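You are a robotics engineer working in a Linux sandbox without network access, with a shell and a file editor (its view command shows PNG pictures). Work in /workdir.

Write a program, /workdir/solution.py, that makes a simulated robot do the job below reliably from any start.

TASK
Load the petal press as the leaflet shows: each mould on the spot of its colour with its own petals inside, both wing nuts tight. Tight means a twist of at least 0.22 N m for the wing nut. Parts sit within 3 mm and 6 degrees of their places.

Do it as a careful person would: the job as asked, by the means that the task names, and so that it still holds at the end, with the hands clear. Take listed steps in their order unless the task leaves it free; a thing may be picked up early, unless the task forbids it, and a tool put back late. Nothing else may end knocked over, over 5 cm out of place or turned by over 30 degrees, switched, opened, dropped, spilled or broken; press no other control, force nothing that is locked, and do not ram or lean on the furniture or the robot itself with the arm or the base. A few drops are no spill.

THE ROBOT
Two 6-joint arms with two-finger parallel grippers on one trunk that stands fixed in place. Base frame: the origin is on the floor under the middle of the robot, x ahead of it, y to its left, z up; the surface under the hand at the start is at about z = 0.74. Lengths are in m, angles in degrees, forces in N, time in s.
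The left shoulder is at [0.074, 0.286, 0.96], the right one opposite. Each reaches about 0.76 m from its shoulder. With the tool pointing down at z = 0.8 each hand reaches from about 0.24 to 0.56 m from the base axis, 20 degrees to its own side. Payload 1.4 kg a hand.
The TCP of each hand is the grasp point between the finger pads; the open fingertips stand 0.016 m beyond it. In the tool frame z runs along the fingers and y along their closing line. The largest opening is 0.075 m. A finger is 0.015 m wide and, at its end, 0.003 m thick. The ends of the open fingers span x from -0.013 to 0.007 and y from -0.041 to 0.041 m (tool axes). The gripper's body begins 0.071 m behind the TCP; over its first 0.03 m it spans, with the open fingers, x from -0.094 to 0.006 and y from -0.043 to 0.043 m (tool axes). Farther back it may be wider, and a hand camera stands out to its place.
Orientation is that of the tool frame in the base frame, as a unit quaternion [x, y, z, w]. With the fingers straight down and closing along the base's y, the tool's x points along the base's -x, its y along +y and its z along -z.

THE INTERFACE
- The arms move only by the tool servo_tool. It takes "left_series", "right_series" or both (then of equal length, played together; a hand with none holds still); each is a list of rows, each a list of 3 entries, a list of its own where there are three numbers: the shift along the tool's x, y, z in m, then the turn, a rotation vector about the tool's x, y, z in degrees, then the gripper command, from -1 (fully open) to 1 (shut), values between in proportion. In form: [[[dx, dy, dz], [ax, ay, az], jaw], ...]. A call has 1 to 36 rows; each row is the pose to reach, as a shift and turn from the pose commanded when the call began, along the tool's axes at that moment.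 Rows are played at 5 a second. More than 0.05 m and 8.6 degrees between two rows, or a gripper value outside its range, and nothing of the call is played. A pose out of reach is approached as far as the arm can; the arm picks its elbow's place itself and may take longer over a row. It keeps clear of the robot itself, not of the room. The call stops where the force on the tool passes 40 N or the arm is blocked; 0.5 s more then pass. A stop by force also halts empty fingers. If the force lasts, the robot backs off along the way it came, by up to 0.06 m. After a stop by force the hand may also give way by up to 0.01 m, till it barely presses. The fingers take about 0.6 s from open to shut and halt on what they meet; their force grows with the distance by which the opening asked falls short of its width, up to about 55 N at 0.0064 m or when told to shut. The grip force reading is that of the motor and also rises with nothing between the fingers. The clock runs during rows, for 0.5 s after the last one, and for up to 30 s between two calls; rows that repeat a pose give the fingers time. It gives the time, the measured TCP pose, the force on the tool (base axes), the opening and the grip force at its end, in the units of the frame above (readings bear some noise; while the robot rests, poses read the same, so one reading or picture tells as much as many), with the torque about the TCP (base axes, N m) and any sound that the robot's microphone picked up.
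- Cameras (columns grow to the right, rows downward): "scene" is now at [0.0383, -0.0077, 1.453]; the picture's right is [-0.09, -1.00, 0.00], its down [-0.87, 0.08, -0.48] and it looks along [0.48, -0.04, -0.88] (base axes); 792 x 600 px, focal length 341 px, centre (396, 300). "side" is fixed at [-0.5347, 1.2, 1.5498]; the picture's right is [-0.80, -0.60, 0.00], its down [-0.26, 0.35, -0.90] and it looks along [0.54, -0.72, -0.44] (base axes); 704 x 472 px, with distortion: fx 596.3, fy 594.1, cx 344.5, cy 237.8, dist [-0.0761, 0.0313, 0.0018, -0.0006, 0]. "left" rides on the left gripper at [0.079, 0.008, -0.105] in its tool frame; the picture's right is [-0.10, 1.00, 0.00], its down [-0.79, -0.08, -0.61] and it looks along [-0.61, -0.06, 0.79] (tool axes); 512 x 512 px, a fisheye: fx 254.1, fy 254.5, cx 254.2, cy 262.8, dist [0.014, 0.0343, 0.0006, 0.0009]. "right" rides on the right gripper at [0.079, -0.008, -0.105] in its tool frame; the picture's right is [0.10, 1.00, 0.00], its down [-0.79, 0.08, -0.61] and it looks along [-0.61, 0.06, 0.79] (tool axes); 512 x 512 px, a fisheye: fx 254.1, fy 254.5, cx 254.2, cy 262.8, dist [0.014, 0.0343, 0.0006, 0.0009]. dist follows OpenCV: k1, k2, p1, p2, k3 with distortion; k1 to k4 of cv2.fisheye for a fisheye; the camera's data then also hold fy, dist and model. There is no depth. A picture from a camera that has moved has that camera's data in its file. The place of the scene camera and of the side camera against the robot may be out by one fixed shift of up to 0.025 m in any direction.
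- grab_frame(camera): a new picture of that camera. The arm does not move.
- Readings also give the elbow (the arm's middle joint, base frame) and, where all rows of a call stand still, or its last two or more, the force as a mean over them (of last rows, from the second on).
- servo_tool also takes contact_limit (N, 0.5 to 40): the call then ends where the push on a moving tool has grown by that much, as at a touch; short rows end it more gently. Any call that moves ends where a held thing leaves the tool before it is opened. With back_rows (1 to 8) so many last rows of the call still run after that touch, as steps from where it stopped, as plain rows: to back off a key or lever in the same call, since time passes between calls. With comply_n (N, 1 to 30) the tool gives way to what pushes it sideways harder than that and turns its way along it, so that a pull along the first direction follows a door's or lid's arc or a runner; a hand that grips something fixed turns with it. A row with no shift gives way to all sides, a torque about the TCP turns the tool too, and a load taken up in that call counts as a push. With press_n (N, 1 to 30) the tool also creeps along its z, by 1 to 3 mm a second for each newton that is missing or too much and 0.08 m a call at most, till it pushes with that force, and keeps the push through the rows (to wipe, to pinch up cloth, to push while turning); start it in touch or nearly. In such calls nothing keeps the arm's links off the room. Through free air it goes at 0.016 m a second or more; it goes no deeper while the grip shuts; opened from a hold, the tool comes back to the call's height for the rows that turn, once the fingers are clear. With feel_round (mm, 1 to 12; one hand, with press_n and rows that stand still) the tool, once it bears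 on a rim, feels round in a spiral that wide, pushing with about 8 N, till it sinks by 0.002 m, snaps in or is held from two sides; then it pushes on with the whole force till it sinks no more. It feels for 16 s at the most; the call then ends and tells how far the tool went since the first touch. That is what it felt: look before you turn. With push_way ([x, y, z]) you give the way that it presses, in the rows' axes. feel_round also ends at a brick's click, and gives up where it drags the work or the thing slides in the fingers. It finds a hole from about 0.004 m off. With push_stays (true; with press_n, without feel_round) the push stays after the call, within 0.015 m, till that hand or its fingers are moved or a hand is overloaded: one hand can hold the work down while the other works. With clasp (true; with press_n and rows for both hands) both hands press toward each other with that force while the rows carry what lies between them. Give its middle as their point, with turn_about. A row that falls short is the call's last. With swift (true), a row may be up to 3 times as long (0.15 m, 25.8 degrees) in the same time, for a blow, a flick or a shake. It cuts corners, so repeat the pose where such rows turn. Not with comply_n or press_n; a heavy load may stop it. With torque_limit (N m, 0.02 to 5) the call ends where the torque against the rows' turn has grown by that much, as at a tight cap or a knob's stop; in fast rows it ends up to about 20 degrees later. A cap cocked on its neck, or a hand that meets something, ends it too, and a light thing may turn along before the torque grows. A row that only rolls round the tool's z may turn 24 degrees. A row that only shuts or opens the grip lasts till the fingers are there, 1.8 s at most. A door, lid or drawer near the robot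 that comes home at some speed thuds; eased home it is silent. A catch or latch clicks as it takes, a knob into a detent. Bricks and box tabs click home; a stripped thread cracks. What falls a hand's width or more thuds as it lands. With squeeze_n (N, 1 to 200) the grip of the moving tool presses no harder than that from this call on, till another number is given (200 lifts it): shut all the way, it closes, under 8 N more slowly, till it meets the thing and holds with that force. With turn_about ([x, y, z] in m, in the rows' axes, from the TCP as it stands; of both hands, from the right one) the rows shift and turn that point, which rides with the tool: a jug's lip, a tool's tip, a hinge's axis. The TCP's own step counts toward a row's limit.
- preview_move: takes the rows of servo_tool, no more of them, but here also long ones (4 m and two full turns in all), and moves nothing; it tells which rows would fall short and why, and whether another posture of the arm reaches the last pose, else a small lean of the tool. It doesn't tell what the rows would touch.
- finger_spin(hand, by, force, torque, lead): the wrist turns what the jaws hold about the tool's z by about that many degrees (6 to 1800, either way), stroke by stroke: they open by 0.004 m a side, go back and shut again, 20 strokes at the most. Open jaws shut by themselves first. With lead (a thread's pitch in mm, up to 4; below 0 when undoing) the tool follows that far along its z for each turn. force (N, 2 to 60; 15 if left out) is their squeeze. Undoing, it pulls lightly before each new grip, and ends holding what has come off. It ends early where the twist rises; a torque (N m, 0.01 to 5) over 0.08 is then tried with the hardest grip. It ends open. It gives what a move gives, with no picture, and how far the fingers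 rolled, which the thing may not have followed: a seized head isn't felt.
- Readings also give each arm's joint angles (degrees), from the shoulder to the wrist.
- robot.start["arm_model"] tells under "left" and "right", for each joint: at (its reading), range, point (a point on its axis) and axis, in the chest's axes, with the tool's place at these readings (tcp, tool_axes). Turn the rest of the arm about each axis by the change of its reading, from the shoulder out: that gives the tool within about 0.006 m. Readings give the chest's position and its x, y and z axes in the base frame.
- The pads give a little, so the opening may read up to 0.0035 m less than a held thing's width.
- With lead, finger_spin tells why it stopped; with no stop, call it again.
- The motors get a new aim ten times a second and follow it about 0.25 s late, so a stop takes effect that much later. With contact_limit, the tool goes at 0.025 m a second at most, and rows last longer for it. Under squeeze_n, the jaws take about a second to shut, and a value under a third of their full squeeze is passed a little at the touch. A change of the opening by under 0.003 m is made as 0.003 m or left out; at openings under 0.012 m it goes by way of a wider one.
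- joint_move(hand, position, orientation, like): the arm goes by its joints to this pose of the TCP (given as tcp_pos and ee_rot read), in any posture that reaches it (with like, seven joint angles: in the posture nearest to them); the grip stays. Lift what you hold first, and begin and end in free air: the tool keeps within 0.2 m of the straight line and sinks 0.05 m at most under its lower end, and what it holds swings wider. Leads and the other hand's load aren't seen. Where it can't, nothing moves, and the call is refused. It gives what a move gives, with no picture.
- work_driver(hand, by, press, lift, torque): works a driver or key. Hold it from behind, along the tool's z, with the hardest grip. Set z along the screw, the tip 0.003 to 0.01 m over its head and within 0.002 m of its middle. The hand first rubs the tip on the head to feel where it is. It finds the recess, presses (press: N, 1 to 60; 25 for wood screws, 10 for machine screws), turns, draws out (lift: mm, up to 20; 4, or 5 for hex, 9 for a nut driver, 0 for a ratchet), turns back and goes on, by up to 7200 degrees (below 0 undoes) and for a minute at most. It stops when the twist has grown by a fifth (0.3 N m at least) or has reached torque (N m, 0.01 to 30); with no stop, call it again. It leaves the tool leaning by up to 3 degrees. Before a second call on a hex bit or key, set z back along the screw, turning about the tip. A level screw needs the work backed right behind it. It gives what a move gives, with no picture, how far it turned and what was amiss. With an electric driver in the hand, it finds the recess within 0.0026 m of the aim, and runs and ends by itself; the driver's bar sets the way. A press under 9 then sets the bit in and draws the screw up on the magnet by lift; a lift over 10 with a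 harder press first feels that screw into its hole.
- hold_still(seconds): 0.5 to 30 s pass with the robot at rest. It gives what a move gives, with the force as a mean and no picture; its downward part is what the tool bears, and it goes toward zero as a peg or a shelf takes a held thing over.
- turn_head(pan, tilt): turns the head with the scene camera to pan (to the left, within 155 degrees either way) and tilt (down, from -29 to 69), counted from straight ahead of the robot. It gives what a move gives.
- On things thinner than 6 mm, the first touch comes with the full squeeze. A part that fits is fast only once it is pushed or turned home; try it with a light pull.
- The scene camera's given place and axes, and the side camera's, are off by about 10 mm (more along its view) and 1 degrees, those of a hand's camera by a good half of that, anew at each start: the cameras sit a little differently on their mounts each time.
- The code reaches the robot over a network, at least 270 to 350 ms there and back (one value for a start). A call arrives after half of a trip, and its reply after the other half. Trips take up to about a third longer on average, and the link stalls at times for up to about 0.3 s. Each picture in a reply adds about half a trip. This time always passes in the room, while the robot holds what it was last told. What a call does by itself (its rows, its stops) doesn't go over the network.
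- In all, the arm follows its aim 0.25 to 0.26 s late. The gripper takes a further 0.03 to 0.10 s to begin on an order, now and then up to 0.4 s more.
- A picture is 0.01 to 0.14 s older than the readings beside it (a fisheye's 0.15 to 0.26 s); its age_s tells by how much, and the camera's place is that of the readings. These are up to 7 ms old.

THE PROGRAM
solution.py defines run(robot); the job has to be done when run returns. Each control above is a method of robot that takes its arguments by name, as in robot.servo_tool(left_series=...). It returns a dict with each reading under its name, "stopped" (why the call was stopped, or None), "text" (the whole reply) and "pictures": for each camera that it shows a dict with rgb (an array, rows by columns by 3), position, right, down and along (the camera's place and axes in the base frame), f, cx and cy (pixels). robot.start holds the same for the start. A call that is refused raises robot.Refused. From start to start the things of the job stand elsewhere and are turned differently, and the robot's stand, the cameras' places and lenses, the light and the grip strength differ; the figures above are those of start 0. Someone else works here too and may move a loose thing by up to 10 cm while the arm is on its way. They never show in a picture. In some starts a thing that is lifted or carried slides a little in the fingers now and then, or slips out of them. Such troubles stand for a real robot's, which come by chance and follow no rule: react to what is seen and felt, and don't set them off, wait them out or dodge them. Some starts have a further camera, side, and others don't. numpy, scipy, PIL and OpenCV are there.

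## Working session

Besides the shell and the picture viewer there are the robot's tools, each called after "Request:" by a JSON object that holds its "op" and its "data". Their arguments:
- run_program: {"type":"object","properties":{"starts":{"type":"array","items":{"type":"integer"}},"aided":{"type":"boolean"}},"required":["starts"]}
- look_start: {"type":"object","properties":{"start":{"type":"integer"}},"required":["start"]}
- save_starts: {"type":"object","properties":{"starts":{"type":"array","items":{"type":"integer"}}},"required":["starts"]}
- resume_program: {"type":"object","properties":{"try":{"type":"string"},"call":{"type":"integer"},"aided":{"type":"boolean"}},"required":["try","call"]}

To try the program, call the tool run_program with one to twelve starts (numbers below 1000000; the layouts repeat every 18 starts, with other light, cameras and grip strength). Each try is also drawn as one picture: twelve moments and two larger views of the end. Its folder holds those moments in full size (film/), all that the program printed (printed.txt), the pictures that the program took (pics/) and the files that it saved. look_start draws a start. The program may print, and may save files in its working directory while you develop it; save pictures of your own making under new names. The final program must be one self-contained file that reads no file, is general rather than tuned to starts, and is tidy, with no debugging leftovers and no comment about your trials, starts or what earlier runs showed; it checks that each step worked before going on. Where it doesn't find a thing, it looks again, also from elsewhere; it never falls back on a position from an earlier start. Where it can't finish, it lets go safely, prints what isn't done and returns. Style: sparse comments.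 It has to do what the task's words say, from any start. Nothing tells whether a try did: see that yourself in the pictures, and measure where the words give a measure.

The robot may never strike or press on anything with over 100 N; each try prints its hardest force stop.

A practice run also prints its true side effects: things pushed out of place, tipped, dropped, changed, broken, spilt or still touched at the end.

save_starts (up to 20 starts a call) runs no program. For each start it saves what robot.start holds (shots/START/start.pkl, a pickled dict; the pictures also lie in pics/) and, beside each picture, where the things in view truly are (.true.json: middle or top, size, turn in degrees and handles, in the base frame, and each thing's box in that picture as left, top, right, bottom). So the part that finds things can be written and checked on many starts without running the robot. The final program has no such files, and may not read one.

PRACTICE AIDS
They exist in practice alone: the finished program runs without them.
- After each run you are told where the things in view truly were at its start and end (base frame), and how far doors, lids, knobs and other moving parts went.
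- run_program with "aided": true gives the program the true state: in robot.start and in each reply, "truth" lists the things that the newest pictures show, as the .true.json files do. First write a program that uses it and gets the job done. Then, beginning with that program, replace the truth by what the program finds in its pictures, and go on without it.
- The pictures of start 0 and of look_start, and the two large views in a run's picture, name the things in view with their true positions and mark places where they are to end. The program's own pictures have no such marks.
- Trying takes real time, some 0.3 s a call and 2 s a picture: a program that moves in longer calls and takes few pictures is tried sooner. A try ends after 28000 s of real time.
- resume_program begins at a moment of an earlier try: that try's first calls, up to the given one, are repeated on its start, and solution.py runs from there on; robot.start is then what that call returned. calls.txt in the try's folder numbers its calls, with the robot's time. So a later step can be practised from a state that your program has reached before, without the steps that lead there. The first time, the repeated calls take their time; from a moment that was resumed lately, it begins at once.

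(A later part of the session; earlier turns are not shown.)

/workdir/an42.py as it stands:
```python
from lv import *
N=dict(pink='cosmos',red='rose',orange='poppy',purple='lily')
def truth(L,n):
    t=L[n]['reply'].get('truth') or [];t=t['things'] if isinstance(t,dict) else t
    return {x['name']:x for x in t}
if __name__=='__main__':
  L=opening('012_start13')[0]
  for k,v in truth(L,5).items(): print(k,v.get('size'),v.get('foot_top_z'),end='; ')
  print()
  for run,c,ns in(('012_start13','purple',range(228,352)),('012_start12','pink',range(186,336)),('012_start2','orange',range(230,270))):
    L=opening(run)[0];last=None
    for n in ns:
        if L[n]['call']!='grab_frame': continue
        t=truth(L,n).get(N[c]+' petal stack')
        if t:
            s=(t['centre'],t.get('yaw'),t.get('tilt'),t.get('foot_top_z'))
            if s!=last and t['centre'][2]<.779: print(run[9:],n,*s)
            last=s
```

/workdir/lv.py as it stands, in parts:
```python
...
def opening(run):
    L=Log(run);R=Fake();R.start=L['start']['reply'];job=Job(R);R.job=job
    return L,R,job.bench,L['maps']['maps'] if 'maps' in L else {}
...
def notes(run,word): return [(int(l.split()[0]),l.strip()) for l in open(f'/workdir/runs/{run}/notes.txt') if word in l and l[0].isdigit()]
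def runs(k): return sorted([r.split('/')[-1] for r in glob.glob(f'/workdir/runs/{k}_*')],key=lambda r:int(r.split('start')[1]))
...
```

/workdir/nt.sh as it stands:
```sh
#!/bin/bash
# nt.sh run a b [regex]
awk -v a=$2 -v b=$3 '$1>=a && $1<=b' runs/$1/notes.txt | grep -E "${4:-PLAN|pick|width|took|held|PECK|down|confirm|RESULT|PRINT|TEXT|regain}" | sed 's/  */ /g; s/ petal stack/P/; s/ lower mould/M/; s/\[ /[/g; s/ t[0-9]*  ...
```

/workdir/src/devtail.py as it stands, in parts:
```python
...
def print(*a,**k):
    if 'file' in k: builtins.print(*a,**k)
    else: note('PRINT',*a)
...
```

Request:
{"op": "run_program", "data": {"starts": [1,2,4,13,6,11,14,15,16,17], "aided": true}}

```text
start 1: the program ran to its end; ended at 692 s after 275 calls; force stops 0; side effects: none; picture: runs/013_start1/film.png
truly, at the start (base frame, m): petal press base middle [0.41, -0.017, 0.782], turned 84.0 degrees; white lower mould middle [0.518, 0.297, 0.753], turned 25.0 degrees; cosmos petal stack middle [0.445, -0.267, 0.759], turned -87.0 degrees; white mould lid middle [0.318, 0.2, 0.747], turned 143.0 degrees; blue lower mould middle [0.319, 0.323, 0.753], turned 49.0 degrees; rose petal stack middle [0.452, -0.37, 0.759], turned -87.0 degrees; blue mould lid middle [0.428, 0.434, 0.747], turned 60.0 degrees; teal lower mould middle [0.441, 0.345, 0.753], turned 100.0 degrees; poppy petal stack middle [0.443, -0.215, 0.759], turned -87.0 degrees; teal mould lid middle [0.592, 0.425, 0.747], turned -62.0 degrees; yellow lower mould middle [0.429, 0.234, 0.753], turned -29.0 degrees; lily petal stack middle [0.448, -0.319, 0.759], turned -87.0 degrees; yellow mould lid middle [0.342, 0.447, 0.747], turned 24.0 degrees; clamp bar middle [0.307, -0.037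, 0.747], turned 94.0 degrees; stop sleeve middle [0.495, 0.063, 0.757], turned 66.0 degrees; thick washer middle [0.325, -0.295, 0.743], turned -148.0 degrees
truly, at the end (base frame, m): petal press base middle [0.41, -0.017, 0.782], turned 84.0 degrees; white lower mould middle [0.402, -0.091, 0.769], turned 84.0 degrees; cosmos petal stack middle [0.402, -0.092, 0.771], turned 84.0 degrees; white mould lid middle [0.318, 0.2, 0.747], turned 143.0 degrees; blue lower mould middle [0.408, -0.041, 0.769], turned 85.0 degrees; rose petal stack middle [0.406, -0.04, 0.771], turned 85.0 degrees; blue mould lid middle [0.428, 0.434, 0.747], turned 60.0 degrees; teal lower mould middle [0.412, 0.009, 0.769], turned 84.0 degrees; poppy petal stack middle [0.411, 0.01, 0.771], turned 84.0 degrees; teal mould lid middle [0.592, 0.425, 0.747], turned -62.0 degrees; yellow lower mould middle [0.418, 0.058, 0.769], turned 84.0 degrees; lily petal stack middle [0.448, -0.319, 0.759], turned -87.0 degrees; yellow mould lid middle [0.342, 0.447, 0.747], turned 24.0 degrees; clamp bar middle [0.307, -0.037, 0.747], turned 94.0 degrees; stop sleeve middle [0.495, 0.063, 0.757], turned 66.0 degrees; thick washer middle [0.325, -0.295, 0.743], turned -148.0 degrees
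['red petal stack is not fitted', 'purple petal stack is not fitted'] t 691
real 945 cpu 30 calls 275

start 2: the program ran to its end; ended at 819 s after 342 calls; force stops 0; side effects: none; picture: runs/013_start2/film.png
truly, at the start (base frame, m): petal press base middle [0.561, -0.074, 0.782], turned -92.0 degrees; white lower mould middle [0.524, 0.377, 0.753], turned 151.0 degrees; cosmos petal stack middle [0.525, -0.351, 0.759], turned -75.0 degrees; white mould lid middle [0.418, 0.161, 0.747], turned -28.0 degrees; blue lower mould middle [0.565, 0.127, 0.753], turned -100.0 degrees; rose petal stack middle [0.554, -0.451, 0.759], turned -75.0 degrees; blue mould lid middle [0.408, 0.389, 0.747], turned -107.0 degrees; teal lower mould middle [0.667, 0.235, 0.753], turned 55.0 degrees; poppy petal stack middle [0.513, -0.301, 0.759], turned -75.0 degrees; teal mould lid middle [0.655, 0.367, 0.747], turned -28.0 degrees; yellow lower mould middle [0.565, 0.235, 0.753], turned -144.0 degrees; lily petal stack middle [0.539, -0.402, 0.759], turned -75.0 degrees; yellow mould lid middle [0.467, 0.243, 0.747], turned -69.0 degrees; clamp bar middle [0.465, -0.031, 0.747], turned -98.0 degrees; stop sleeve middle [0.389, -0.098, 0.757], turned 127.0 degrees; thick washer middle [0.481, -0.219, 0.743], turned -59.0 degrees
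truly, at the end (base frame, m): petal press base middle [0.561, -0.074, 0.782], turned -92.0 degrees; white lower mould middle [0.562, 0.0, 0.769], turned -92.0 degrees; cosmos petal stack middle [0.561, -0.001, 0.771], turned -91.0 degrees; white mould lid middle [0.418, 0.161, 0.747], turned -28.0 degrees; blue lower mould middle [0.561, -0.049, 0.769], turned -92.0 degrees; rose petal stack middle [0.562, -0.05, 0.771], turned -92.0 degrees; blue mould lid middle [0.408, 0.389, 0.747], turned -107.0 degrees; teal lower mould middle [0.56, -0.099, 0.769], turned -92.0 degrees; poppy petal stack middle [0.56, -0.099, 0.771], turned -93.0 degrees; teal mould lid middle [0.655, 0.367, 0.747], turned -28.0 degrees; yellow lower mould middle [0.558, -0.149, 0.769], turned -92.0 degrees; lily petal stack middle [0.558, -0.149, 0.771], turned -92.0 degrees; yellow mould lid middle [0.467, 0.243, 0.747], turned -69.0 degrees; clamp bar middle [0.465, -0.031, 0.747], turned -98.0 degrees; stop sleeve middle [0.389, -0.098, 0.757], turned 127.0 degrees; thick washer middle [0.481, -0.219, 0.743], turned -59.0 degrees
[] t 819
real 1049 cpu 34 calls 342

start 4: the program ran to its end; ended at 834 s after 337 calls; force stops 0; side effects: none; picture: runs/013_start4/film.png
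truly, at the start (base frame, m): petal press base middle [0.408, -0.109, 0.782], turned -89.0 degrees; white lower mould middle [0.491, 0.115, 0.753], turned -69.0 degrees; cosmos petal stack middle [0.34, -0.365, 0.759], turned -83.0 degrees; white mould lid middle [0.268, 0.258, 0.747], turned 170.0 degrees; blue lower mould middle [0.408, 0.106, 0.753], turned -97.0 degrees; rose petal stack middle [0.355, -0.468, 0.759], turned -83.0 degrees; blue mould lid middle [0.235, 0.359, 0.747], turned -22.0 degrees; teal lower mould middle [0.523, 0.258, 0.753], turned -117.0 degrees; poppy petal stack middle [0.335, -0.313, 0.759], turned -83.0 degrees; teal mould lid middle [0.292, 0.155, 0.747], turned 125.0 degrees; yellow lower mould middle [0.317, 0.353, 0.753], turned -44.0 degrees; lily petal stack middle [0.348, -0.416, 0.759], turned -83.0 degrees; yellow mould lid middle [0.416, 0.198, 0.747], turned 6.0 degrees; clamp bar middle [0.262, -0.126, 0.747], turned -92.0 degrees; stop sleeve middle [0.248, -0.502, 0.757], turned -48.0 degrees; thick washer middle [0.318, -0.178, 0.743], turned 46.0 degrees
truly, at the end (base frame, m): petal press base middle [0.408, -0.109, 0.782], turned -89.0 degrees; white lower mould middle [0.407, -0.036, 0.769], turned -89.0 degrees; cosmos petal stack middle [0.406, -0.037, 0.771], turned -89.0 degrees; white mould lid middle [0.268, 0.258, 0.747], turned 170.0 degrees; blue lower mould middle [0.407, -0.085, 0.769], turned -89.0 degrees; rose petal stack middle [0.408, -0.086, 0.771], turned -90.0 degrees; blue mould lid middle [0.235, 0.359, 0.747], turned -22.0 degrees; teal lower mould middle [0.408, -0.135, 0.769], turned -89.0 degrees; poppy petal stack middle [0.409, -0.136, 0.771], turned -89.0 degrees; teal mould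 lid middle [0.292, 0.155, 0.747], turned 125.0 degrees; yellow lower mould middle [0.408, -0.184, 0.769], turned -89.0 degrees; lily petal stack middle [0.408, -0.185, 0.771], turned -90.0 degrees; yellow mould lid middle [0.416, 0.198, 0.747], turned 6.0 degrees; clamp bar middle [0.262, -0.126, 0.747], turned -92.0 degrees; stop sleeve middle [0.248, -0.502, 0.757], turned -48.0 degrees; thick washer middle [0.318, -0.178, 0.743], turned 46.0 degrees
[] t 833
real 1167 cpu 38 calls 337

start 13: the program ran to its end; ended at 956 s after 379 calls; force stops 0; side effects: none; picture: runs/013_start13/film.png
truly, at the start (base frame, m): petal press base middle [0.496, 0.042, 0.782], turned -94.0 degrees; white lower mould middle [0.51, 0.45, 0.753], turned 93.0 degrees; cosmos petal stack middle [0.486, -0.213, 0.759], turned -89.0 degrees; white mould lid middle [0.365, 0.258, 0.747], turned -98.0 degrees; blue lower mould middle [0.513, 0.246, 0.753], turned 13.0 degrees; rose petal stack middle [0.489, -0.317, 0.759], turned -89.0 degrees; blue mould lid middle [0.373, 0.494, 0.747], turned -113.0 degrees; teal lower mould middle [0.595, 0.339, 0.753], turned 180.0 degrees; poppy petal stack middle [0.486, -0.161, 0.759], turned -89.0 degrees; teal mould lid middle [0.349, 0.393, 0.747], turned 89.0 degrees; yellow lower mould middle [0.49, 0.334, 0.753], turned -15.0 degrees; lily petal stack middle [0.487, -0.265, 0.759], turned -89.0 degrees; yellow mould lid middle [0.607, 0.459, 0.747], turned 35.0 degrees; clamp bar middle [0.403, 0.053, 0.747], turned 89.0 degrees; stop sleeve middle [0.418, -0.116, 0.757], turned 179.0 degrees; thick washer middle [0.359, -0.22, 0.743], turned -74.0 degrees
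truly, at the end (base frame, m): petal press base middle [0.496, 0.042, 0.782], turned -94.0 degrees; white lower mould middle [0.5, 0.117, 0.769], turned -94.0 degrees; cosmos petal stack middle [0.499, 0.118, 0.771], turned -94.0 degrees; white mould lid middle [0.365, 0.258, 0.747], turned -98.0 degrees; blue lower mould middle [0.498, 0.067, 0.769], turned -94.0 degrees; rose petal stack middle [0.498, 0.066, 0.771], turned -94.0 degrees; blue mould lid middle [0.373, 0.494, 0.747], turned -113.0 degrees; teal lower mould middle [0.493, 0.017, 0.769], turned -94.0 degrees; poppy petal stack middle [0.494, 0.017, 0.771], turned -95.0 degrees; teal mould lid middle [0.349, 0.393, 0.747], turned 89.0 degrees; yellow lower mould middle [0.49, -0.032, 0.769], turned -94.0 degrees; lily petal stack middle [0.49, -0.033, 0.771], turned -95.0 degrees; yellow mould lid middle [0.607, 0.459, 0.747], turned 35.0 degrees; clamp bar middle [0.403, 0.053, 0.747], turned 89.0 degrees; stop sleeve middle [0.418, -0.116, 0.757], turned 179.0 degrees; thick washer middle [0.359, -0.22, 0.743], turned -74.0 degrees
[] t 955
real 1248 cpu 44 calls 379

start 6: the program ran to its end; ended at 731 s after 311 calls; force stops 0; side effects: none; picture: runs/013_start6/film.png
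truly, at the start (base frame, m): petal press base middle [0.5, -0.15, 0.782], turned -90.0 degrees; white lower mould middle [0.627, 0.232, 0.753], turned -93.0 degrees; cosmos petal stack middle [0.487, -0.392, 0.759], turned -97.0 degrees; white mould lid middle [0.37, 0.013, 0.747], turned 158.0 degrees; blue lower mould middle [0.473, 0.054, 0.753], turned 2.0 degrees; rose petal stack middle [0.476, -0.496, 0.759], turned -97.0 degrees; blue mould lid middle [0.529, 0.15, 0.747], turned -10.0 degrees; teal lower mould middle [0.51, 0.281, 0.753], turned 146.0 degrees; poppy petal stack middle [0.494, -0.341, 0.759], turned -97.0 degrees; teal mould lid middle [0.381, 0.094, 0.747], turned -88.0 degrees; yellow lower mould middle [0.344, 0.299, 0.753], turned -95.0 degrees; lily petal stack middle [0.481, -0.444, 0.759], turned -97.0 degrees; yellow mould lid middle [0.378, 0.194, 0.747], turned 179.0 degrees; clamp bar middle [0.368, -0.194, 0.747], turned -88.0 degrees; stop sleeve middle [0.533, -0.601, 0.757], turned 97.0 degrees; thick washer middle [0.37, -0.599, 0.743], turned -162.0 degrees
truly, at the end (base frame, m): petal press base middle [0.5, -0.15, 0.782], turned -90.0 degrees; white lower mould middle [0.499, -0.076, 0.769], turned -90.0 degrees; cosmos petal stack middle [0.498, -0.077, 0.771], turned -89.0 degrees; white mould lid middle [0.37, 0.013, 0.747], turned 158.0 degrees; blue lower mould middle [0.499, -0.126, 0.769], turned -90.0 degrees; rose petal stack middle [0.5, -0.126, 0.771], turned -90.0 degrees; blue mould lid middle [0.529, 0.15, 0.747], turned -10.0 degrees; teal lower mould middle [0.499, -0.175, 0.769], turned -90.0 degrees; poppy petal stack middle [0.5, -0.176, 0.771], turned -90.0 degrees; teal mould lid middle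 [0.381, 0.094, 0.747], turned -88.0 degrees; yellow lower mould middle [0.499, -0.225, 0.769], turned -90.0 degrees; lily petal stack middle [0.499, -0.226, 0.771], turned -90.0 degrees; yellow mould lid middle [0.378, 0.194, 0.747], turned 179.0 degrees; clamp bar middle [0.368, -0.194, 0.747], turned -88.0 degrees; stop sleeve middle [0.533, -0.601, 0.757], turned 97.0 degrees; thick washer middle [0.37, -0.599, 0.743], turned -162.0 degrees
[] t 730
real 1005 cpu 33 calls 311

start 11: the program ran to its end; ended at 573 s after 230 calls; force stops 0; side effects: none; picture: runs/013_start11/film.png
truly, at the start (base frame, m): petal press base middle [0.405, -0.031, 0.782], turned -96.0 degrees; white lower mould middle [0.521, 0.276, 0.753], turned -149.0 degrees; cosmos petal stack middle [0.37, -0.393, 0.759], turned -77.0 degrees; white mould lid middle [0.249, 0.153, 0.747], turned 20.0 degrees; blue lower mould middle [0.551, 0.177, 0.753], turned -3.0 degrees; rose petal stack middle [0.395, -0.494, 0.759], turned -77.0 degrees; blue mould lid middle [0.318, 0.321, 0.747], turned 176.0 degrees; teal lower mould middle [0.397, 0.341, 0.753], turned -75.0 degrees; poppy petal stack middle [0.36, -0.342, 0.759], turned -77.0 degrees; teal mould lid middle [0.259, 0.238, 0.747], turned -24.0 degrees; yellow lower mould middle [0.408, 0.157, 0.753], turned -89.0 degrees; lily petal stack middle [0.382, -0.444, 0.759], turned -77.0 degrees; yellow mould lid middle [0.235, 0.349, 0.747], turned -35.0 degrees; clamp bar middle [0.273, -0.163, 0.747], turned -87.0 degrees; stop sleeve middle [0.535, -0.442, 0.757], turned -77.0 degrees; thick washer middle [0.279, -0.397, 0.743], turned -110.0 degrees
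truly, at the end (base frame, m): petal press base middle [0.405, -0.031, 0.782], turned -96.0 degrees; white lower mould middle [0.413, 0.043, 0.769], turned -96.0 degrees; cosmos petal stack middle [0.37, -0.393, 0.759], turned -77.0 degrees; white mould lid middle [0.249, 0.153, 0.747], turned 20.0 degrees; blue lower mould middle [0.407, -0.006, 0.769], turned -96.0 degrees; rose petal stack middle [0.406, -0.008, 0.774], turned -91.0 degrees; blue mould lid middle [0.318, 0.321, 0.747], turned 176.0 degrees; teal lower mould middle [0.402, -0.056, 0.769], turned -96.0 degrees; poppy petal stack middle [0.36, -0.342, 0.759], turned -77.0 degrees; teal mould lid middle [0.259, 0.238, 0.747], turned -24.0 degrees; yellow lower mould middle [0.397, -0.105, 0.769], turned -96.0 degrees; lily petal stack middle [0.382, -0.444, 0.759], turned -77.0 degrees; yellow mould lid middle [0.235, 0.349, 0.747], turned -35.0 degrees; clamp bar middle [0.273, -0.163, 0.747], turned -87.0 degrees; stop sleeve middle [0.535, -0.442, 0.757], turned -77.0 degrees; thick washer middle [0.279, -0.397, 0.743], turned -110.0 degrees
['pink petal stack is not fitted', 'red petal stack is not fitted', 'orange petal stack is not fitted'] t 572
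real 784 cpu 27 calls 230

start 14: the program ran to its end; ended at 534 s after 215 calls; force stops 0; side effects: none; picture: runs/013_start14/film.png
truly, at the start (base frame, m): petal press base middle [0.507, -0.006, 0.782], turned -89.0 degrees; white lower mould middle [0.344, 0.453, 0.753], turned -21.0 degrees; cosmos petal stack middle [0.497, -0.285, 0.759], turned -99.0 degrees; white mould lid middle [0.337, 0.249, 0.747], turned 89.0 degrees; blue lower mould middle [0.419, 0.184, 0.753], turned 93.0 degrees; rose petal stack middle [0.483, -0.388, 0.759], turned -99.0 degrees; blue mould lid middle [0.477, 0.403, 0.747], turned -155.0 degrees; teal lower mould middle [0.609, 0.317, 0.753], turned -102.0 degrees; poppy petal stack middle [0.507, -0.234, 0.759], turned -99.0 degrees; teal mould lid middle [0.619, 0.404, 0.747], turned -159.0 degrees; yellow lower mould middle [0.475, 0.303, 0.753], turned 48.0 degrees; lily petal stack middle [0.49, -0.337, 0.759], turned -99.0 degrees; yellow mould lid middle [0.363, 0.358, 0.747], turned -173.0 degrees; clamp bar middle [0.409, -0.044, 0.747], turned 91.0 degrees; stop sleeve middle [0.659, -0.434, 0.757], turned 127.0 degrees; thick washer middle [0.349, -0.132, 0.743], turned 74.0 degrees
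truly, at the end (base frame, m): petal press base middle [0.507, -0.006, 0.782], turned -89.0 degrees; white lower mould middle [0.505, 0.069, 0.769], turned -89.0 degrees; cosmos petal stack middle [0.497, -0.285, 0.759], turned -99.0 degrees; white mould lid middle [0.337, 0.249, 0.747], turned 89.0 degrees; blue lower mould middle [0.507, 0.019, 0.769], turned -89.0 degrees; rose petal stack middle [0.483, -0.388, 0.759], turned -99.0 degrees; blue mould lid middle [0.477, 0.403, 0.747], turned -155.0 degrees; teal lower mould middle [0.507, -0.031, 0.769], turned -89.0 degrees; poppy petal stack middle [0.508, -0.032, 0.771], turned -89.0 degrees; teal mould lid middle [0.619, 0.404, 0.747], turned -159.0 degrees; yellow lower mould middle [0.509, -0.08, 0.769], turned -88.0 degrees; lily petal stack middle [0.504, -0.078, 0.774], turned -89.0 degrees; yellow mould lid middle [0.363, 0.358, 0.747], turned -173.0 degrees; clamp bar middle [0.409, -0.044, 0.747], turned 91.0 degrees; stop sleeve middle [0.659, -0.434, 0.757], turned 127.0 degrees; thick washer middle [0.349, -0.132, 0.743], turned 74.0 degrees
['pink petal stack is not fitted', 'red petal stack is not fitted', 'purple petal stack is not fitted'] t 533
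real 748 cpu 24 calls 215

start 15: the program ran to its end; ended at 687 s after 277 calls; force stops 0; side effects: none; picture: runs/013_start15/film.png
truly, at the start (base frame, m): petal press base middle [0.417, -0.168, 0.782], turned -92.0 degrees; white lower mould middle [0.459, 0.038, 0.753], turned -120.0 degrees; cosmos petal stack middle [0.499, -0.47, 0.759], turned -113.0 degrees; white mould lid middle [0.383, 0.137, 0.747], turned -109.0 degrees; blue lower mould middle [0.279, -0.164, 0.753], turned 167.0 degrees; rose petal stack middle [0.459, -0.567, 0.759], turned -113.0 degrees; blue mould lid middle [0.41, 0.268, 0.747], turned -82.0 degrees; teal lower mould middle [0.581, 0.125, 0.753], turned -79.0 degrees; poppy petal stack middle [0.52, -0.423, 0.759], turned -113.0 degrees; teal mould lid middle [0.325, 0.299, 0.747], turned -29.0 degrees; yellow lower mould middle [0.546, 0.248, 0.753], turned 143.0 degrees; lily petal stack middle [0.479, -0.518, 0.759], turned -113.0 degrees; yellow mould lid middle [0.383, 0.03, 0.747], turned 2.0 degrees; clamp bar middle [0.335, -0.17, 0.747], turned -90.0 degrees; stop sleeve middle [0.359, -0.349, 0.757], turned -78.0 degrees; thick washer middle [0.309, -0.479, 0.743], turned 179.0 degrees
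truly, at the end (base frame, m): petal press base middle [0.417, -0.168, 0.782], turned -92.0 degrees; white lower mould middle [0.42, -0.095, 0.769], turned -92.0 degrees; cosmos petal stack middle [0.419, -0.096, 0.771], turned -92.0 degrees; white mould lid middle [0.383, 0.137, 0.747], turned -109.0 degrees; blue lower mould middle [0.418, -0.144, 0.769], turned -92.0 degrees; rose petal stack middle [0.419, -0.145, 0.771], turned -93.0 degrees; blue mould lid middle [0.41, 0.268, 0.747], turned -82.0 degrees; teal lower mould middle [0.417, -0.193, 0.769], turned -92.0 degrees; poppy petal stack middle [0.418, -0.193, 0.771], turned -91.0 degrees; teal mould lid middle [0.325, 0.299, 0.747], turned -29.0 degrees; yellow lower mould middle [0.415, -0.243, 0.769], turned -92.0 degrees; lily petal stack middle [0.416, -0.244, 0.771], turned -92.0 degrees; yellow mould lid middle [0.383, 0.03, 0.747], turned 2.0 degrees; clamp bar middle [0.335, -0.17, 0.747], turned -90.0 degrees; stop sleeve middle [0.359, -0.349, 0.757], turned -78.0 degrees; thick washer middle [0.309, -0.479, 0.743], turned 179.0 degrees
[] t 686
real 912 cpu 29 calls 277

start 16: the program ran to its end; ended at 783 s after 336 calls; force stops 0; side effects: none; picture: runs/013_start16/film.png
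truly, at the start (base frame, m): petal press base middle [0.488, -0.075, 0.782], turned -98.0 degrees; white lower mould middle [0.599, 0.379, 0.753], turned -163.0 degrees; cosmos petal stack middle [0.505, -0.324, 0.759], turned -90.0 degrees; white mould lid middle [0.607, 0.228, 0.747], turned -110.0 degrees; blue lower mould middle [0.436, 0.16, 0.753], turned -108.0 degrees; rose petal stack middle [0.507, -0.428, 0.759], turned -90.0 degrees; blue mould lid middle [0.356, 0.383, 0.747], turned -19.0 degrees; teal lower mould middle [0.516, 0.28, 0.753], turned 153.0 degrees; poppy petal stack middle [0.507, -0.272, 0.759], turned -90.0 degrees; teal mould lid middle [0.358, 0.165, 0.747], turned -82.0 degrees; yellow lower mould middle [0.434, 0.244, 0.753], turned 153.0 degrees; lily petal stack middle [0.506, -0.376, 0.759], turned -90.0 degrees; yellow mould lid middle [0.433, 0.344, 0.747], turned 84.0 degrees; clamp bar middle [0.374, -0.057, 0.747], turned 82.0 degrees; stop sleeve middle [0.524, -0.489, 0.757], turned 31.0 degrees; thick washer middle [0.413, -0.359, 0.743], turned -120.0 degrees
truly, at the end (base frame, m): petal press base middle [0.488, -0.075, 0.782], turned -98.0 degrees; white lower mould middle [0.498, -0.002, 0.769], turned -98.0 degrees; cosmos petal stack middle [0.497, -0.003, 0.771], turned -98.0 degrees; white mould lid middle [0.607, 0.228, 0.747], turned -110.0 degrees; blue lower mould middle [0.491, -0.051, 0.769], turned -98.0 degrees; rose petal stack middle [0.492, -0.052, 0.771], turned -98.0 degrees; blue mould lid middle [0.356, 0.383, 0.747], turned -19.0 degrees; teal lower mould middle [0.485, -0.1, 0.769], turned -98.0 degrees; poppy petal stack middle [0.485, -0.101, 0.771], turned -98.0 degrees; teal mould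 lid middle [0.358, 0.165, 0.747], turned -82.0 degrees; yellow lower mould middle [0.479, -0.149, 0.769], turned -98.0 degrees; lily petal stack middle [0.479, -0.149, 0.771], turned -98.0 degrees; yellow mould lid middle [0.433, 0.344, 0.747], turned 84.0 degrees; clamp bar middle [0.374, -0.057, 0.747], turned 82.0 degrees; stop sleeve middle [0.524, -0.489, 0.757], turned 31.0 degrees; thick washer middle [0.413, -0.359, 0.743], turned -120.0 degrees
[] t 782
real 1073 cpu 38 calls 336

start 17: the program ran to its end; ended at 733 s after 300 calls; force stops 0; side effects: none; picture: runs/013_start17/film.png
truly, at the start (base frame, m): petal press base middle [0.41, -0.184, 0.782], turned -91.0 degrees; white lower mould middle [0.339, 0.214, 0.753], turned 115.0 degrees; cosmos petal stack middle [0.416, -0.473, 0.759], turned -84.0 degrees; white mould lid middle [0.266, -0.006, 0.747], turned -91.0 degrees; blue lower mould middle [0.368, 0.054, 0.753], turned -95.0 degrees; rose petal stack middle [0.428, -0.576, 0.759], turned -84.0 degrees; blue mould lid middle [0.286, 0.298, 0.747], turned 113.0 degrees; teal lower mould middle [0.504, 0.191, 0.753], turned 11.0 degrees; poppy petal stack middle [0.412, -0.421, 0.759], turned -84.0 degrees; teal mould lid middle [0.256, 0.102, 0.747], turned -108.0 degrees; yellow lower mould middle [0.406, 0.127, 0.753], turned -166.0 degrees; lily petal stack middle [0.421, -0.525, 0.759], turned -84.0 degrees; yellow mould lid middle [0.529, 0.309, 0.747], turned 80.0 degrees; clamp bar middle [0.306, -0.195, 0.747], turned -81.0 degrees; stop sleeve middle [0.26, -0.383, 0.757], turned -50.0 degrees; thick washer middle [0.331, -0.019, 0.743], turned 85.0 degrees
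truly, at the end (base frame, m): petal press base middle [0.41, -0.184, 0.782], turned -91.0 degrees; white lower mould middle [0.411, -0.11, 0.769], turned -91.0 degrees; cosmos petal stack middle [0.41, -0.111, 0.771], turned -91.0 degrees; white mould lid middle [0.266, -0.006, 0.747], turned -91.0 degrees; blue lower mould middle [0.41, -0.159, 0.769], turned -91.0 degrees; rose petal stack middle [0.411, -0.16, 0.771], turned -92.0 degrees; blue mould lid middle [0.286, 0.298, 0.747], turned 113.0 degrees; teal lower mould middle [0.409, -0.209, 0.769], turned -91.0 degrees; poppy petal stack middle [0.41, -0.21, 0.771], turned -91.0 degrees; teal mould lid middle [0.256, 0.102, 0.747], turned -108.0 degrees; yellow lower mould middle [0.408, -0.258, 0.769], turned -91.0 degrees; lily petal stack middle [0.407, -0.259, 0.771], turned -92.0 degrees; yellow mould lid middle [0.529, 0.309, 0.747], turned 80.0 degrees; clamp bar middle [0.306, -0.195, 0.747], turned -81.0 degrees; stop sleeve middle [0.26, -0.383, 0.757], turned -50.0 degrees; thick washer middle [0.331, -0.019, 0.743], turned 85.0 degrees
[] t 732
real 1029 cpu 34 calls 300
```

```bash
cd /workdir && cat > an43.py <<'E'
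from an42 import *
for run in runs(sys.argv[1]):
    L=opening(run)[0];last=None
    for n,l in notes(run,''):
        w=l.split()
        if w[2]=='PRINT': print('   ',run[9:],l)
        if w[2]!='INSPECT': continue
        t=truth(L,n).get(N[w[3]]+' petal stack') or {}
        print(run[9:],n,w[3][:3],' '.join(w[6:]),'| z',t.get('centre',[0,0,0])[2],'tilt',t.get('tilt'))
E
python an43.py 013
```

```text
1 129 ora 0.91 0.95 [ 0.6 -1.7 2.8] [-3.3 -3.8 -0.3] | z 0.774 tilt 9
1 135 ora 0.69 0.66 [ 0.8 -0.5 2.4] [-1.7 -2.2 -0.3] | z 0.774 tilt 9
1 141 ora 0.74 0.94 [-1.3 1.1 0.5] [-0.4 0.3 0.4] | z 0.771 tilt 0
1 168 pin 0.8 0.72 [-0.6 0. 2.2] [-1.1 5.3 -0. ] | z 0.774 tilt 9
1 174 pin 0.92 0.91 [-0.6 0.7 -0.3] [ 0.1 0.3 -0.8] | z 0.771 tilt 0
1 199 red 0.97 0.97 [-0.8 -1.7 2.5] [-3.9 5.7 0.6] | z 0.774 tilt 9
1 205 red 0.86 0.95 [-2.1 -1.5 2.2] [-2.8 4.7 0. ] | z 0.774 tilt 9
1 211 red 0.91 1.0 [-2.3 -1.4 2.5] [-2.9 4.9 0.1] | z 0.774 tilt 9
1 217 red 0.86 0.92 [-1.8 -1.7 2.2] [-2.6 4.8 -0.1] | z 0.774 tilt 9
1 223 red 0.9 0.97 [-2.1 -1.8 2.3] [-3. 5. -0.] | z 0.774 tilt 9
    1 223 t568 PRINT red petal stack is not seated
    1 236 t598 PRINT the grip on red petal stack failed
    1 250 t636 PRINT the grip on red petal stack failed
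    1 270 t680 PRINT the grip on red petal stack failed
    1 275 t691 PRINT Not done: red petal stack is not fitted; purple petal stack is not fitted
    2 20 t62 PRINT blue lower mould is not as it was
2 244 pur 0.86 0.81 [ 0.3 -0.4 -0.4] [-0. -0.3 -0.4] | z 0.771 tilt 0
2 250 pur 0.78 0.87 [ 1.2 -1.8 -0.1] [-0.9 0.2 0.2] | z 0.771 tilt 0
2 273 ora 0.89 0.92 [-1.3 1.6 2.4] [ 7.3 3.1 -0.2] | z 0.774 tilt 10
2 279 ora 0.98 0.77 [-0. -1.1 -0.4] [0.6 0.4 0.4] | z 0.771 tilt 0
2 305 red 0.71 1.0 [ 0.1 -0.2 -0.3] [-0.4 -0. 0.2] | z 0.771 tilt 0
2 311 red 0.99 0.75 [ 0.3 -0.4 -0.5] [-0.4 -0.2 0.4] | z 0.771 tilt 0
2 334 pin 1.0 0.95 [ 0.3 0.6 -0. ] [-0.2 -0.2 -0.6] | z 0.771 tilt 0
2 340 pin 0.97 0.92 [ 0.9 -0.8 -0.3] [-0.3 0.1 -0. ] | z 0.771 tilt 0
    2 342 t819 PRINT The press is loaded and tight.
4 169 pur 0.87 0.96 [ 0. -1.4 1.5] [-3.7 1.4 -1.2] | z 0.774 tilt 8
4 175 pur 0.45 0.75 [-0.8 -1.8 1.4] [-2.3 -0. 1. ] | z 0.774 tilt 13
4 181 pur 0.69 0.2 [ 1.4 -5.6 4. ] [ -0. -0.1 -11.6] | z 0.774 tilt 8
4 187 pur 0.85 0.66 [-1.9 -6. 2.4] [-4.6 4.1 -5.8] | z 0.774 tilt 12
4 193 pur 0.66 0.37 [ 0.3 -6.6 4. ] [ 0. -0.1 -10. ] | z 0.774 tilt 11
    4 193 t475 PRINT purple petal stack is not seated
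4 216 red 0.61 0.77 [ 0.3 -2.2 2.1] [-4.8 -3.7 -0.6] | z 0.775 tilt 13
4 222 red 0.96 0.98 [ 0.9 -1.1 1.8] [-3.8 -5.2 0.9] | z 0.774 tilt 8
4 228 red 0.84 0.97 [ 1. -1.1 1.8] [-3.5 -4.9 0.6] | z 0.774 tilt 8
4 234 red 0.76 0.74 [ 0.7 -0.8 -0.4] [-0.6 -0.3 0.4] | z 0.771 tilt 0
4 257 ora 0.64 0.77 [ 0.4 -0.5 -0.1] [0.1 0.5 1.1] | z 0.771 tilt 0
4 263 ora 0.75 0.8 [ 1.3 -0.3 -0.3] [0.4 0.2 1.1] | z 0.771 tilt 0
4 283 pin 0.85 1.0 [-0.2 0.6 0.2] [-0.4 0. 0.2] | z 0.771 tilt 0
4 289 pin 0.96 0.92 [ 0.2 -1. 0.3] [-0.7 0.7 -0.2] | z 0.771 tilt 0
    4 292 t732 PRINT things have moved near purple petal stack
    4 298 t746 PRINT things have moved near purple petal stack
4 329 pur 0.91 0.92 [-0.3 0.4 -0.2] [-0.7 -0.2 -0. ] | z 0.771 tilt 0
4 335 pur 0.79 0.86 [ 1.3 -0.3 -0.1] [-0.7 0.3 0.1] | z 0.771 tilt 0
    4 337 t833 PRINT The press is loaded and tight.
    6 153 t363 PRINT the fingers do not get round teal lower mould
6 216 red 0.79 0.98 [0.1 0.3 0. ] [-0.3 0.1 -0.2] | z 0.771 tilt 0
6 222 red 0.78 0.69 [ 0.3 -0.7 -0.4] [-0.9 -0. 0.5] | z 0.771 tilt 0
6 245 pur 0.85 0.92 [0.1 0.2 0.1] [-0.5 0.1 0.5] | z 0.771 tilt 0
6 251 pur 0.77 0.86 [ 1.4 -1.5 -0. ] [-0.9 0.1 0. ] | z 0.771 tilt 0
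6 274 ora 0.9 0.93 [0.5 0.8 0.3] [0.5 0.2 0.4] | z 0.771 tilt 0
6 280 ora 0.8 0.66 [ 0.1 -0.5 -0.4] [-0.3 0.2 0.4] | z 0.771 tilt 0
6 303 pin 0.92 0.99 [-0.9 0.4 0.6] [-0.3 -0.1 -0.2] | z 0.771 tilt 0
6 309 pin 0.94 0.68 [ 0.9 -1.4 0.4] [-0.7 1.2 0.5] | z 0.771 tilt 0
    6 311 t730 PRINT The press is loaded and tight.
11 144 red 0.91 0.95 [ 0.3 -1.2 1.6] [-4.5 -4.3 -0.6] | z 0.774 tilt 9
11 150 red 0.93 0.9 [ 1.3 -1.3 1.6] [-3.8 -3.9 0.1] | z 0.774 tilt 9
11 156 red 0.79 0.92 [ 1.4 -1.7 1.6] [-3.2 -3.7 0.3] | z 0.774 tilt 9
11 162 red 0.97 0.76 [ 1.4 -1.7 1.7] [-3.1 -3.9 0.8] | z 0.774 tilt 9
11 168 red 0.87 0.96 [ 1.5 -1.9 1.8] [-3.2 -3.5 1.1] | z 0.774 tilt 9
    11 168 t436 PRINT red petal stack is not seated
    11 188 t481 PRINT the fingers do not get round red petal stack
    11 207 t522 PRINT the fingers do not get round red petal stack
    11 226 t563 PRINT the fingers do not get round red petal stack
    11 230 t572 PRINT Not done: pink petal stack is not fitted; red petal stack is not fitted; orange petal stack is not fitted; purple petal stack is not fitted
13 175 pur 0.93 0.93 [-0.2 0.4 0.1] [-0.5 -0.7 0.2] | z 0.771 tilt 0
13 181 pur 0.81 0.78 [ 1.4 -1.7 -0.2] [-0.3 -0.3 -0.5] | z 0.771 tilt 0
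13 214 ora 0.78 0.9 [-0.3 3.1 2.8] [6.4 1.2 0.4] | z 0.774 tilt 12
13 220 ora 0.92 0.94 [ 1. -0.1 1.1] [ 2.2 -3.8 -1. ] | z 0.773 tilt 8
13 226 ora 0.93 0.83 [ 0.6 -0.8 -0.2] [ 0.1 0.5 -0.6] | z 0.771 tilt 0
13 249 red 0.87 0.93 [-0.3 2.8 2.9] [7. 1.4 0.6] | z 0.774 tilt 9
13 255 red 0.98 0.86 [-0.1 1.9 2.2] [ 5.6 -0.1 0.4] | z 0.774 tilt 8
13 261 red 0.87 0.95 [0.8 0.8 1.8] [ 5. -2.1 0.1] | z 0.774 tilt 7
13 267 red 0.93 0.77 [ 0.6 -0.4 -0.4] [-0.4 -0.4 0.2] | z 0.771 tilt 0
13 313 pin 0.87 0.79 [ 0.3 -0.9 1. ] [-2.3 3.9 0.3] | z 0.774 tilt 9
13 319 pin 0.55 0.62 [ 0.6 -3.2 2.2] [-2. -4.1 1.8] | z 0.775 tilt 11
13 325 pin 0.75 0.39 [ 0.1 -5.8 4. ] [ 0.1 -0.1 6. ] | z 0.775 tilt 11
13 331 pin 0.81 0.53 [ 2.1 -4.9 2.9] [-0.3 -4.1 6.1] | z 0.775 tilt 11
13 337 pin 0.63 0.18 [ 1. -6.1 4. ] [ 0.1 -0.1 7.5] | z 0.775 tilt 11
    13 337 t855 PRINT pink petal stack is not seated
13 371 pin 0.93 0.94 [ 0.8 0.1 -0.7] [ 0.2 0.4 -1.1] | z 0.771 tilt 0
13 377 pin 0.92 0.68 [-0.9 -0.8 -0.4] [-0.1 0.1 0.2] | z 0.771 tilt 0
    13 379 t955 PRINT The press is loaded and tight.
14 129 ora 0.89 0.98 [ 0.1 0.7 -0. ] [0.1 0.6 0.2] | z 0.771 tilt 0
14 135 ora 0.95 0.82 [ 0.4 -0.4 -0.3] [0.5 0.7 0.7] | z 0.771 tilt 0
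14 158 pur 0.85 0.94 [-0.3 -2. 1.4] [-4.1 0.9 -1. ] | z 0.774 tilt 8
14 164 pur 0.22 0.94 [-1.1 -6.1 2.7] [-3.4 0.4 2.1] | z 0.774 tilt 14
14 170 pur 0.44 0.98 [-2. -7.2 0.6] [-1.2 -0. -1.7] | z 0.775 tilt 9
14 176 pur 0.3 0.9 [-0.8 -5. 3. ] [-3. 0.8 2.1] | z 0.774 tilt 13
14 182 pur 0.7 0.9 [-2.6 -5.3 0.3] [-0.3 3.1 -4.5] | z 0.774 tilt 13
    14 182 t466 PRINT purple petal stack is not seated
    14 201 t501 PRINT the fingers do not get round purple petal stack
    14 206 t512 PRINT things have moved near purple petal stack
    14 211 t523 PRINT things have moved near purple petal stack
    14 215 t533 PRINT Not done: pink petal stack is not fitted; red petal stack is not fitted; purple petal stack is not fitted
15 170 red 0.86 0.98 [-0. 1.1 0. ] [-0. -0. -0.1] | z 0.771 tilt 0
15 176 red 0.77 0.69 [ 0.6 -1.2 -0.4] [-0.6 -0. -0.1] | z 0.771 tilt 0
15 199 pur 0.94 0.86 [ 0.1 -0.5 0.1] [-0.6 -0.1 0. ] | z 0.771 tilt 0
15 205 pur 0.82 0.95 [0.9 0.6 0.2] [-0.5 -0.2 0.4] | z 0.771 tilt 0
15 234 pin 0.92 0.97 [0.1 0.7 0.1] [-0.1 -0. -0.1] | z 0.771 tilt 0
15 240 pin 0.97 0.83 [ 0.4 -1.4 0.3] [-0.1 0.7 0.1] | z 0.771 tilt 0
15 263 ora 0.74 1.0 [0.3 1.9 2.7] [5.6 0.7 0.5] | z 0.774 tilt 11
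15 269 ora 0.82 0.61 [0.3 2.8 2.6] [3.4 1.4 0.2] | z 0.774 tilt 10
15 275 ora 0.67 0.82 [-0.1 0.3 -0.2] [-0.1 0.2 0.6] | z 0.771 tilt 0
    15 277 t686 PRINT The press is loaded and tight.
    16 42 t111 PRINT teal lower mould is not as it was
    16 58 t149 PRINT the left arm stopped in row 7 (left hand): the held thing left the tool; the commanded pose is now the measured one
16 239 red 0.76 0.79 [-1.1 0.9 1.5] [1.5 4.9 0.5] | z 0.774 tilt 10
16 245 red 0.76 0.73 [ 0.6 -0.3 -0.8] [-1.2 -0.5 0.4] | z 0.771 tilt 0
16 268 pur 0.92 0.57 [-0.3 1.5 1.9] [2.4 1.8 0.1] | z 0.774 tilt 13
16 274 pur 0.79 0.81 [ 0.7 -0.4 0.1] [-0.6 0.1 0.5] | z 0.771 tilt 0
16 297 ora 0.64 0.81 [-1. 1.2 2.5] [4.9 3. 0.1] | z 0.774 tilt 10
16 303 ora 0.82 0.65 [ 0.4 -0.6 -0.3] [0.2 0.7 0.8] | z 0.771 tilt 0
16 328 pin 0.7 0.88 [-0.7 2. 1.8] [4.4 0.5 0.1] | z 0.774 tilt 6
16 334 pin 0.95 0.95 [ 0.6 -0.2 -0.4] [0.1 0.1 1. ] | z 0.771 tilt 0
    16 336 t782 PRINT The press is loaded and tight.
    17 68 t168 PRINT the fingers do not get round yellow lower mould
17 203 pur 0.88 0.91 [-0.4 0.4 0. ] [-0.2 -0.2 -0.1] | z 0.771 tilt 0
17 209 pur 0.77 0.88 [ 1.6 -1.7 -0.1] [-0.8 0.2 -0.5] | z 0.771 tilt 0
17 232 red 0.71 0.93 [ 0. -0.4 -0.2] [-0.7 0. 0.2] | z 0.771 tilt 0
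17 238 red 0.78 0.72 [ 0.9 -0.8 -0.6] [-0.6 -0.1 -0.2] | z 0.771 tilt 0
17 261 ora 0.92 0.95 [-0.1 0.9 0.1] [0.5 0.1 0.6] | z 0.771 tilt 0
17 267 ora 0.78 0.81 [ 0.3 -0.6 -0.4] [0.3 0.1 0.6] | z 0.771 tilt 0
17 292 pin 0.83 0.97 [0.2 0. 0.2] [-0.3 -0.1 -0.9] | z 0.771 tilt 0
17 298 pin 0.95 0.92 [ 0.4 -1.4 -0.2] [-0.7 0.8 -0.1] | z 0.771 tilt 0
    17 300 t732 PRINT The press is loaded and tight.
```

```bash
cd /workdir && cat > an44.py <<'E'
from an42 import *
import re
rows=[]
for run in runs(sys.argv[1]):
    L=opening(run)[0];last=None
    for n,l in notes(run,'petal'):
        w=l.split()
        if w[2]=='PLAN': plan=w[6:9]
        if w[2]=='PECK': last=l
        if w[2]!='INSPECT' or not last: continue
        t=truth(L,n).get(N[w[3]]+' petal stack') or {}
        v=[np.array(x.split(),float) for x in re.findall(r'\[(.*?)\]',last+l)]
        rows.append((np.hypot(*v[0][:2]),run[9:],n,w[3][:3],plan,v[0],v[1][2],v[2],v[3],t.get('tilt')));last=None
for r in sorted(rows): print('%.1f'%r[0],*r[1:])
E
python an44.py 013; ./nt.sh 013_start1 223 275 'PLAN|pick|width|PRINT|seek' 170;./nt.sh 013_start11 168 210 'PLAN|pick|width|PRINT|seek' 170; ./nt.sh 013_start14 182 210 'PLAN|pick|width|PRINT|seek' 170
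```

```text
0.0 13 175 pur ['right', '8', '17.0'] [ 0.  -0.   1.8] -0.1 [-0.3  0.7 18.7] [-0.2  0.4  0.1] 0
0.4 2 244 pur ['right', '15', '17.0'] [0.3 0.2 3.8] 0.1 [-0.9  0.4 18.3] [ 0.3 -0.4 -0.4] 0
0.4 14 129 ora ['right', '15', '34.0'] [ 0.1 -0.4  3.9] -0.1 [ 8.2  0.5 16. ] [ 0.1  0.7 -0. ] 0
0.6 17 232 red ['right', '15', '31.0'] [-0.6  0.1  3.8] -0.0 [ 6.6  0.4 16.1] [ 0.  -0.4 -0.2] 0
0.7 1 168 pin ['right', '0', '42.0'] [-0.4 -0.6  4.9] -0.2 [-0.2  0.2 15.6] [-0.6  0.   2.2] 9
0.7 16 328 pin ['right', '15', '24.0'] [-0.7 -0.2  5.4] 0.0 [16.7 -0.4 11.3] [-0.7  2.   1.8] 6
0.8 13 214 ora ['right', '15', '34.0'] [0.8 0.2 5.1] -0.1 [12.9  0.1 13.5] [-0.3  3.1  2.8] 12
0.9 4 283 pin ['right', '15', '24.0'] [-0.3  0.8  5.1] 0.1 [16.1  0.7 13.4] [-0.2  0.6  0.2] 0
0.9 4 329 pur ['right', '15', '17.0'] [-0.7  0.6  4.2] 0.1 [ 1.   0.5 20.2] [-0.3  0.4 -0.2] 0
1.0 2 305 red ['right', '22', '31.0'] [-0.1  1.   6.5] 0.0 [ 7.3  0.4 17. ] [ 0.1 -0.2 -0.3] 0
1.0 15 199 pur ['right', '0', '17.0'] [-0.5 -0.9  3.8] 0.2 [-6.7  0.3 16.5] [ 0.1 -0.5  0.1] 0
1.0 6 274 ora ['right', '8', '34.0'] [0.5 0.9 5.9] -0.0 [ 6.3  0.3 16. ] [0.5 0.8 0.3] 0
1.0 17 261 ora ['right', '15', '34.0'] [-0.3  1.   4. ] 0.0 [ 9.3  0.4 15.5] [-0.1  0.9  0.1] 0
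1.1 2 334 pin ['right', '34', '24.0'] [-0.2  1.1  3.4] -0.2 [17.4  0.1  8.8] [ 0.3  0.6 -0. ] 0
1.1 17 292 pin ['right', '15', '24.0'] [-0.9  0.7  4.8] -0.4 [15.4  0.7 12. ] [0.2 0.  0.2] 0
1.2 4 169 pur ['right', '8', '17.0'] [-0.4 -1.1  4. ] 0.0 [-1.9  0.5 17.5] [ 0.  -1.4  1.5] 8
1.2 15 263 ora ['right', '15', '34.0'] [0.2 1.2 5.4] -0.1 [ 8.6  0.2 15.8] [0.3 1.9 2.7] 11
1.3 6 303 pin ['right', '15', '24.0'] [-1.1  0.6  5.8] -0.1 [16.2 -0.1 13.6] [-0.9  0.4  0.6] 0
1.4 15 170 red ['right', '8', '31.0'] [-0.4  1.3  4.3] -0.1 [ 7.8  0.2 17. ] [-0.   1.1  0. ] 0
1.4 6 245 pur ['right', '8', '17.0'] [-0.3  1.4  5.1] -0.1 [-0.1  0.4 18.2] [0.1 0.2 0.1] 0
1.6 2 273 ora ['right', '22', '34.0'] [-1.4  0.7  4.8] -0.1 [ 8.5  0.3 14.1] [-1.3  1.6  2.4] 10
1.6 17 203 pur ['right', '8', '17.0'] [-0.6  1.5  3. ] 0.1 [-1.2  0.4 18.1] [-0.4  0.4  0. ] 0
1.6 14 158 pur ['right', '8', '17.0'] [-0.4 -1.6  3.2] 0.3 [-1.9  0.4 18.4] [-0.3 -2.   1.4] 8
1.7 4 216 red ['right', '15', '31.0'] [ 0.4 -1.7  2.8] 0.0 [ 7.1  0.5 16.3] [ 0.3 -2.2  2.1] 13
1.7 4 257 ora ['right', '15', '34.0'] [ 0.4 -1.7  3.1] 0.1 [ 8.1  0.4 16.2] [ 0.4 -0.5 -0.1] 0
1.8 11 144 red ['right', '8', '31.0'] [ 1.  -1.5  3.9] 0.1 [ 5.1  0.3 17.1] [ 0.3 -1.2  1.6] 9
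1.9 15 234 pin ['right', '15', '24.0'] [1.6 1.1 4. ] -0.6 [17.6  0.  14.7] [0.1 0.7 0.1] 0
2.0 13 371 pin ['left', '15', '24.0'] [-0.1 -2.   5. ] 0.0 [16. -1. 12.] [ 0.8  0.1 -0.7] 0
2.1 16 239 red ['right', '8', '31.0'] [-1.9  0.9  5.1] 0.2 [ 5.9  0.2 17.7] [-1.1  0.9  1.5] 10
2.2 1 199 red ['right', '15', '35.0'] [-0.1 -2.2  5.2] -0.5 [ 3.1  0.7 18. ] [-0.8 -1.7  2.5] 9
2.4 16 297 ora ['right', '15', '34.0'] [-1.7  1.7  6.1] 0.1 [ 9.3  0.3 15.6] [-1.   1.2  2.5] 10
2.4 13 313 pin ['left', '8', '24.0'] [-0.3 -2.4  2.9] 0.4 [16.8 -0.3 15.6] [ 0.3 -0.9  1. ] 9
2.4 6 216 red ['right', '8', '31.0'] [-0.8  2.3  5.9] 0.2 [ 4.9  0.2 17.3] [0.1 0.3 0. ] 0
2.6 16 268 pur ['right', '8', '17.0'] [-1.1  2.4  5.1] -0.1 [ 0.5  0.5 18.3] [-0.3  1.5  1.9] 13
2.7 1 129 ora ['right', '8', '27.0'] [ 0.6 -2.6  5.7] 0.1 [ 0.8  0.4 17.5] [ 0.6 -1.7  2.8] 9
2.7 13 249 red ['right', '28', '31.0'] [0.1 2.7 8.9] -0.2 [ 9.   0.5 14. ] [-0.3  2.8  2.9] 9
223 PRINT redP is not seated
226 PLAN redP right 8 31.0 2.7 True (403.2 -46.5 30.3 y83.6 t5.9) (402.1 -44.4 27.9 y84.0 t0.1)
232 pick redP off [1.9 -1. 4.2] [0.6 0.1 0.3] support 0.97
235 pick redP off [1. 0.6 1. ] [0.2 -0. -0.1] support 0.99
236 width 36.2 31.0 5.2
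236 PRINT the grip on redP failed
239 PLAN redP left 8 31.0 2.6 True (400.8 -45.2 30.2 y83.5 t6.4) (401.9 -44.5 27.9 y84.0 t0.1)
246 pick redP off [1.5 2. 3.1] [-0.5 0.7 -0. ] support 0.79
249 pick redP off [-0.5 0.6 1. ] [0. 0.1 -0.2] support 0.78
250 width 36.0 31.0 6.3
250 PRINT the grip on redP failed
253 PLAN redP right 0 31.0 4.6 True (400.5 -44.4 29.8 y84.2 t5.6) (401.8 -44.8 27.9 y84.0 t0.1)
260 pick redP off [0.8 0. 2.9] [-0.3 0.5 -0.3] support 0.74
263 pick redP off [1.2 -2.4 4.5] [0.2 0.5 -0. ] support 0.77
266 pick redP off [-1. -0.2 2.3] [-0.4 -0. -0. ] support 0.75
269 pick redP off [0.4 0.5 -0.8] [0. 0.2 -0. ] support 0.85
270 width 43.5 31.0 6.9
270 PRINT the grip on redP failed
275 PRINT Not done: redP is not fitted; purple petal stack is not fitted
168 PRINT redP is not seated
171 PLAN redP left 15 31.0 2.6 True (397.5 -12.1 29.7 y-95.2 t4.9) (399.9 -10.7 28.0 y-96.5 t0.1)
178 pick redP off [2.1 0.2 3.5] [-0.1 0.7 -0.4] support 0.88
181 pick redP off [1.5 1.5 3.3] [0. 0.4 -0.3] support 0.86
184 pick redP off [-0.1 2.3 3.6] [-0.1 0.1 -0.1] support 0.93
187 pick redP off [0.3 1.1 3.5] [-0.2 0.1 0. ] support 0.86
188 PRINT the fingers do not get round redP
190 PLAN redP right 15 31.0 4.4 True (397.3 -12.6 30.0 y-93.9 t6.6) (399.9 -10.7 28.0 y-96.5 t0.1)
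197 pick redP off [0.5 -1.7 4.1] [0.2 0.2 0. ] support 0.91
200 pick redP off [0.2 -0.7 4.2] [0. 0. 0.] support 0.89
203 pick redP off [1.2 -0.2 3.8] [0.2 0.2 -0. ] support 0.93
206 pick redP off [0.2 0.6 3.9] [0.1 -0. -0.1] support 0.97
207 PRINT the fingers do not get round redP
209 PLAN redP left 15 31.0 4.6 True (397.3 -12.4 30.3 y-93.5 t6.8) (399.9 -10.6 28.0 y-96.5 t0.1)
182 PRINT purpleP is not seated
185 PLAN purpleP right 15 43.0 6.4 True (507.3 -78.9 28.4 y-93.2 t3.8) (512.7 -81.7 27.9 y-88.5 t0.0)
191 pick purpleP off [1.3 1.1 3.3] [-0.8 -0.4 0.2] support 0.5
194 pick purpleP off [1.8 -0.2 3.6] [-0.7 -1. -0. ] support 0.72
197 pick purpleP off [1.5 0.9 4. ] [-0.4 -0.1 0.1] support 0.57
200 pick purpleP off [3. 0.8 3.8] [-0.3 0.3 -0. ] support 0.73
201 PRINT the fingers do not get round purpleP
203 PLAN purpleP right 15 17.0 7.0 True (507.1 -78.0 29.2 y-93.0 t8.8) (512.9 -81.7 27.9 y-88.4 t0.0)
206 PRINT things have moved near purpleP
208 PLAN purpleP right 0 43.0 7.4 True (507.5 -79.6 29.2 y-92.0 t9.0) (512.8 -81.9 27.9 y-88.4 t0.0)
```

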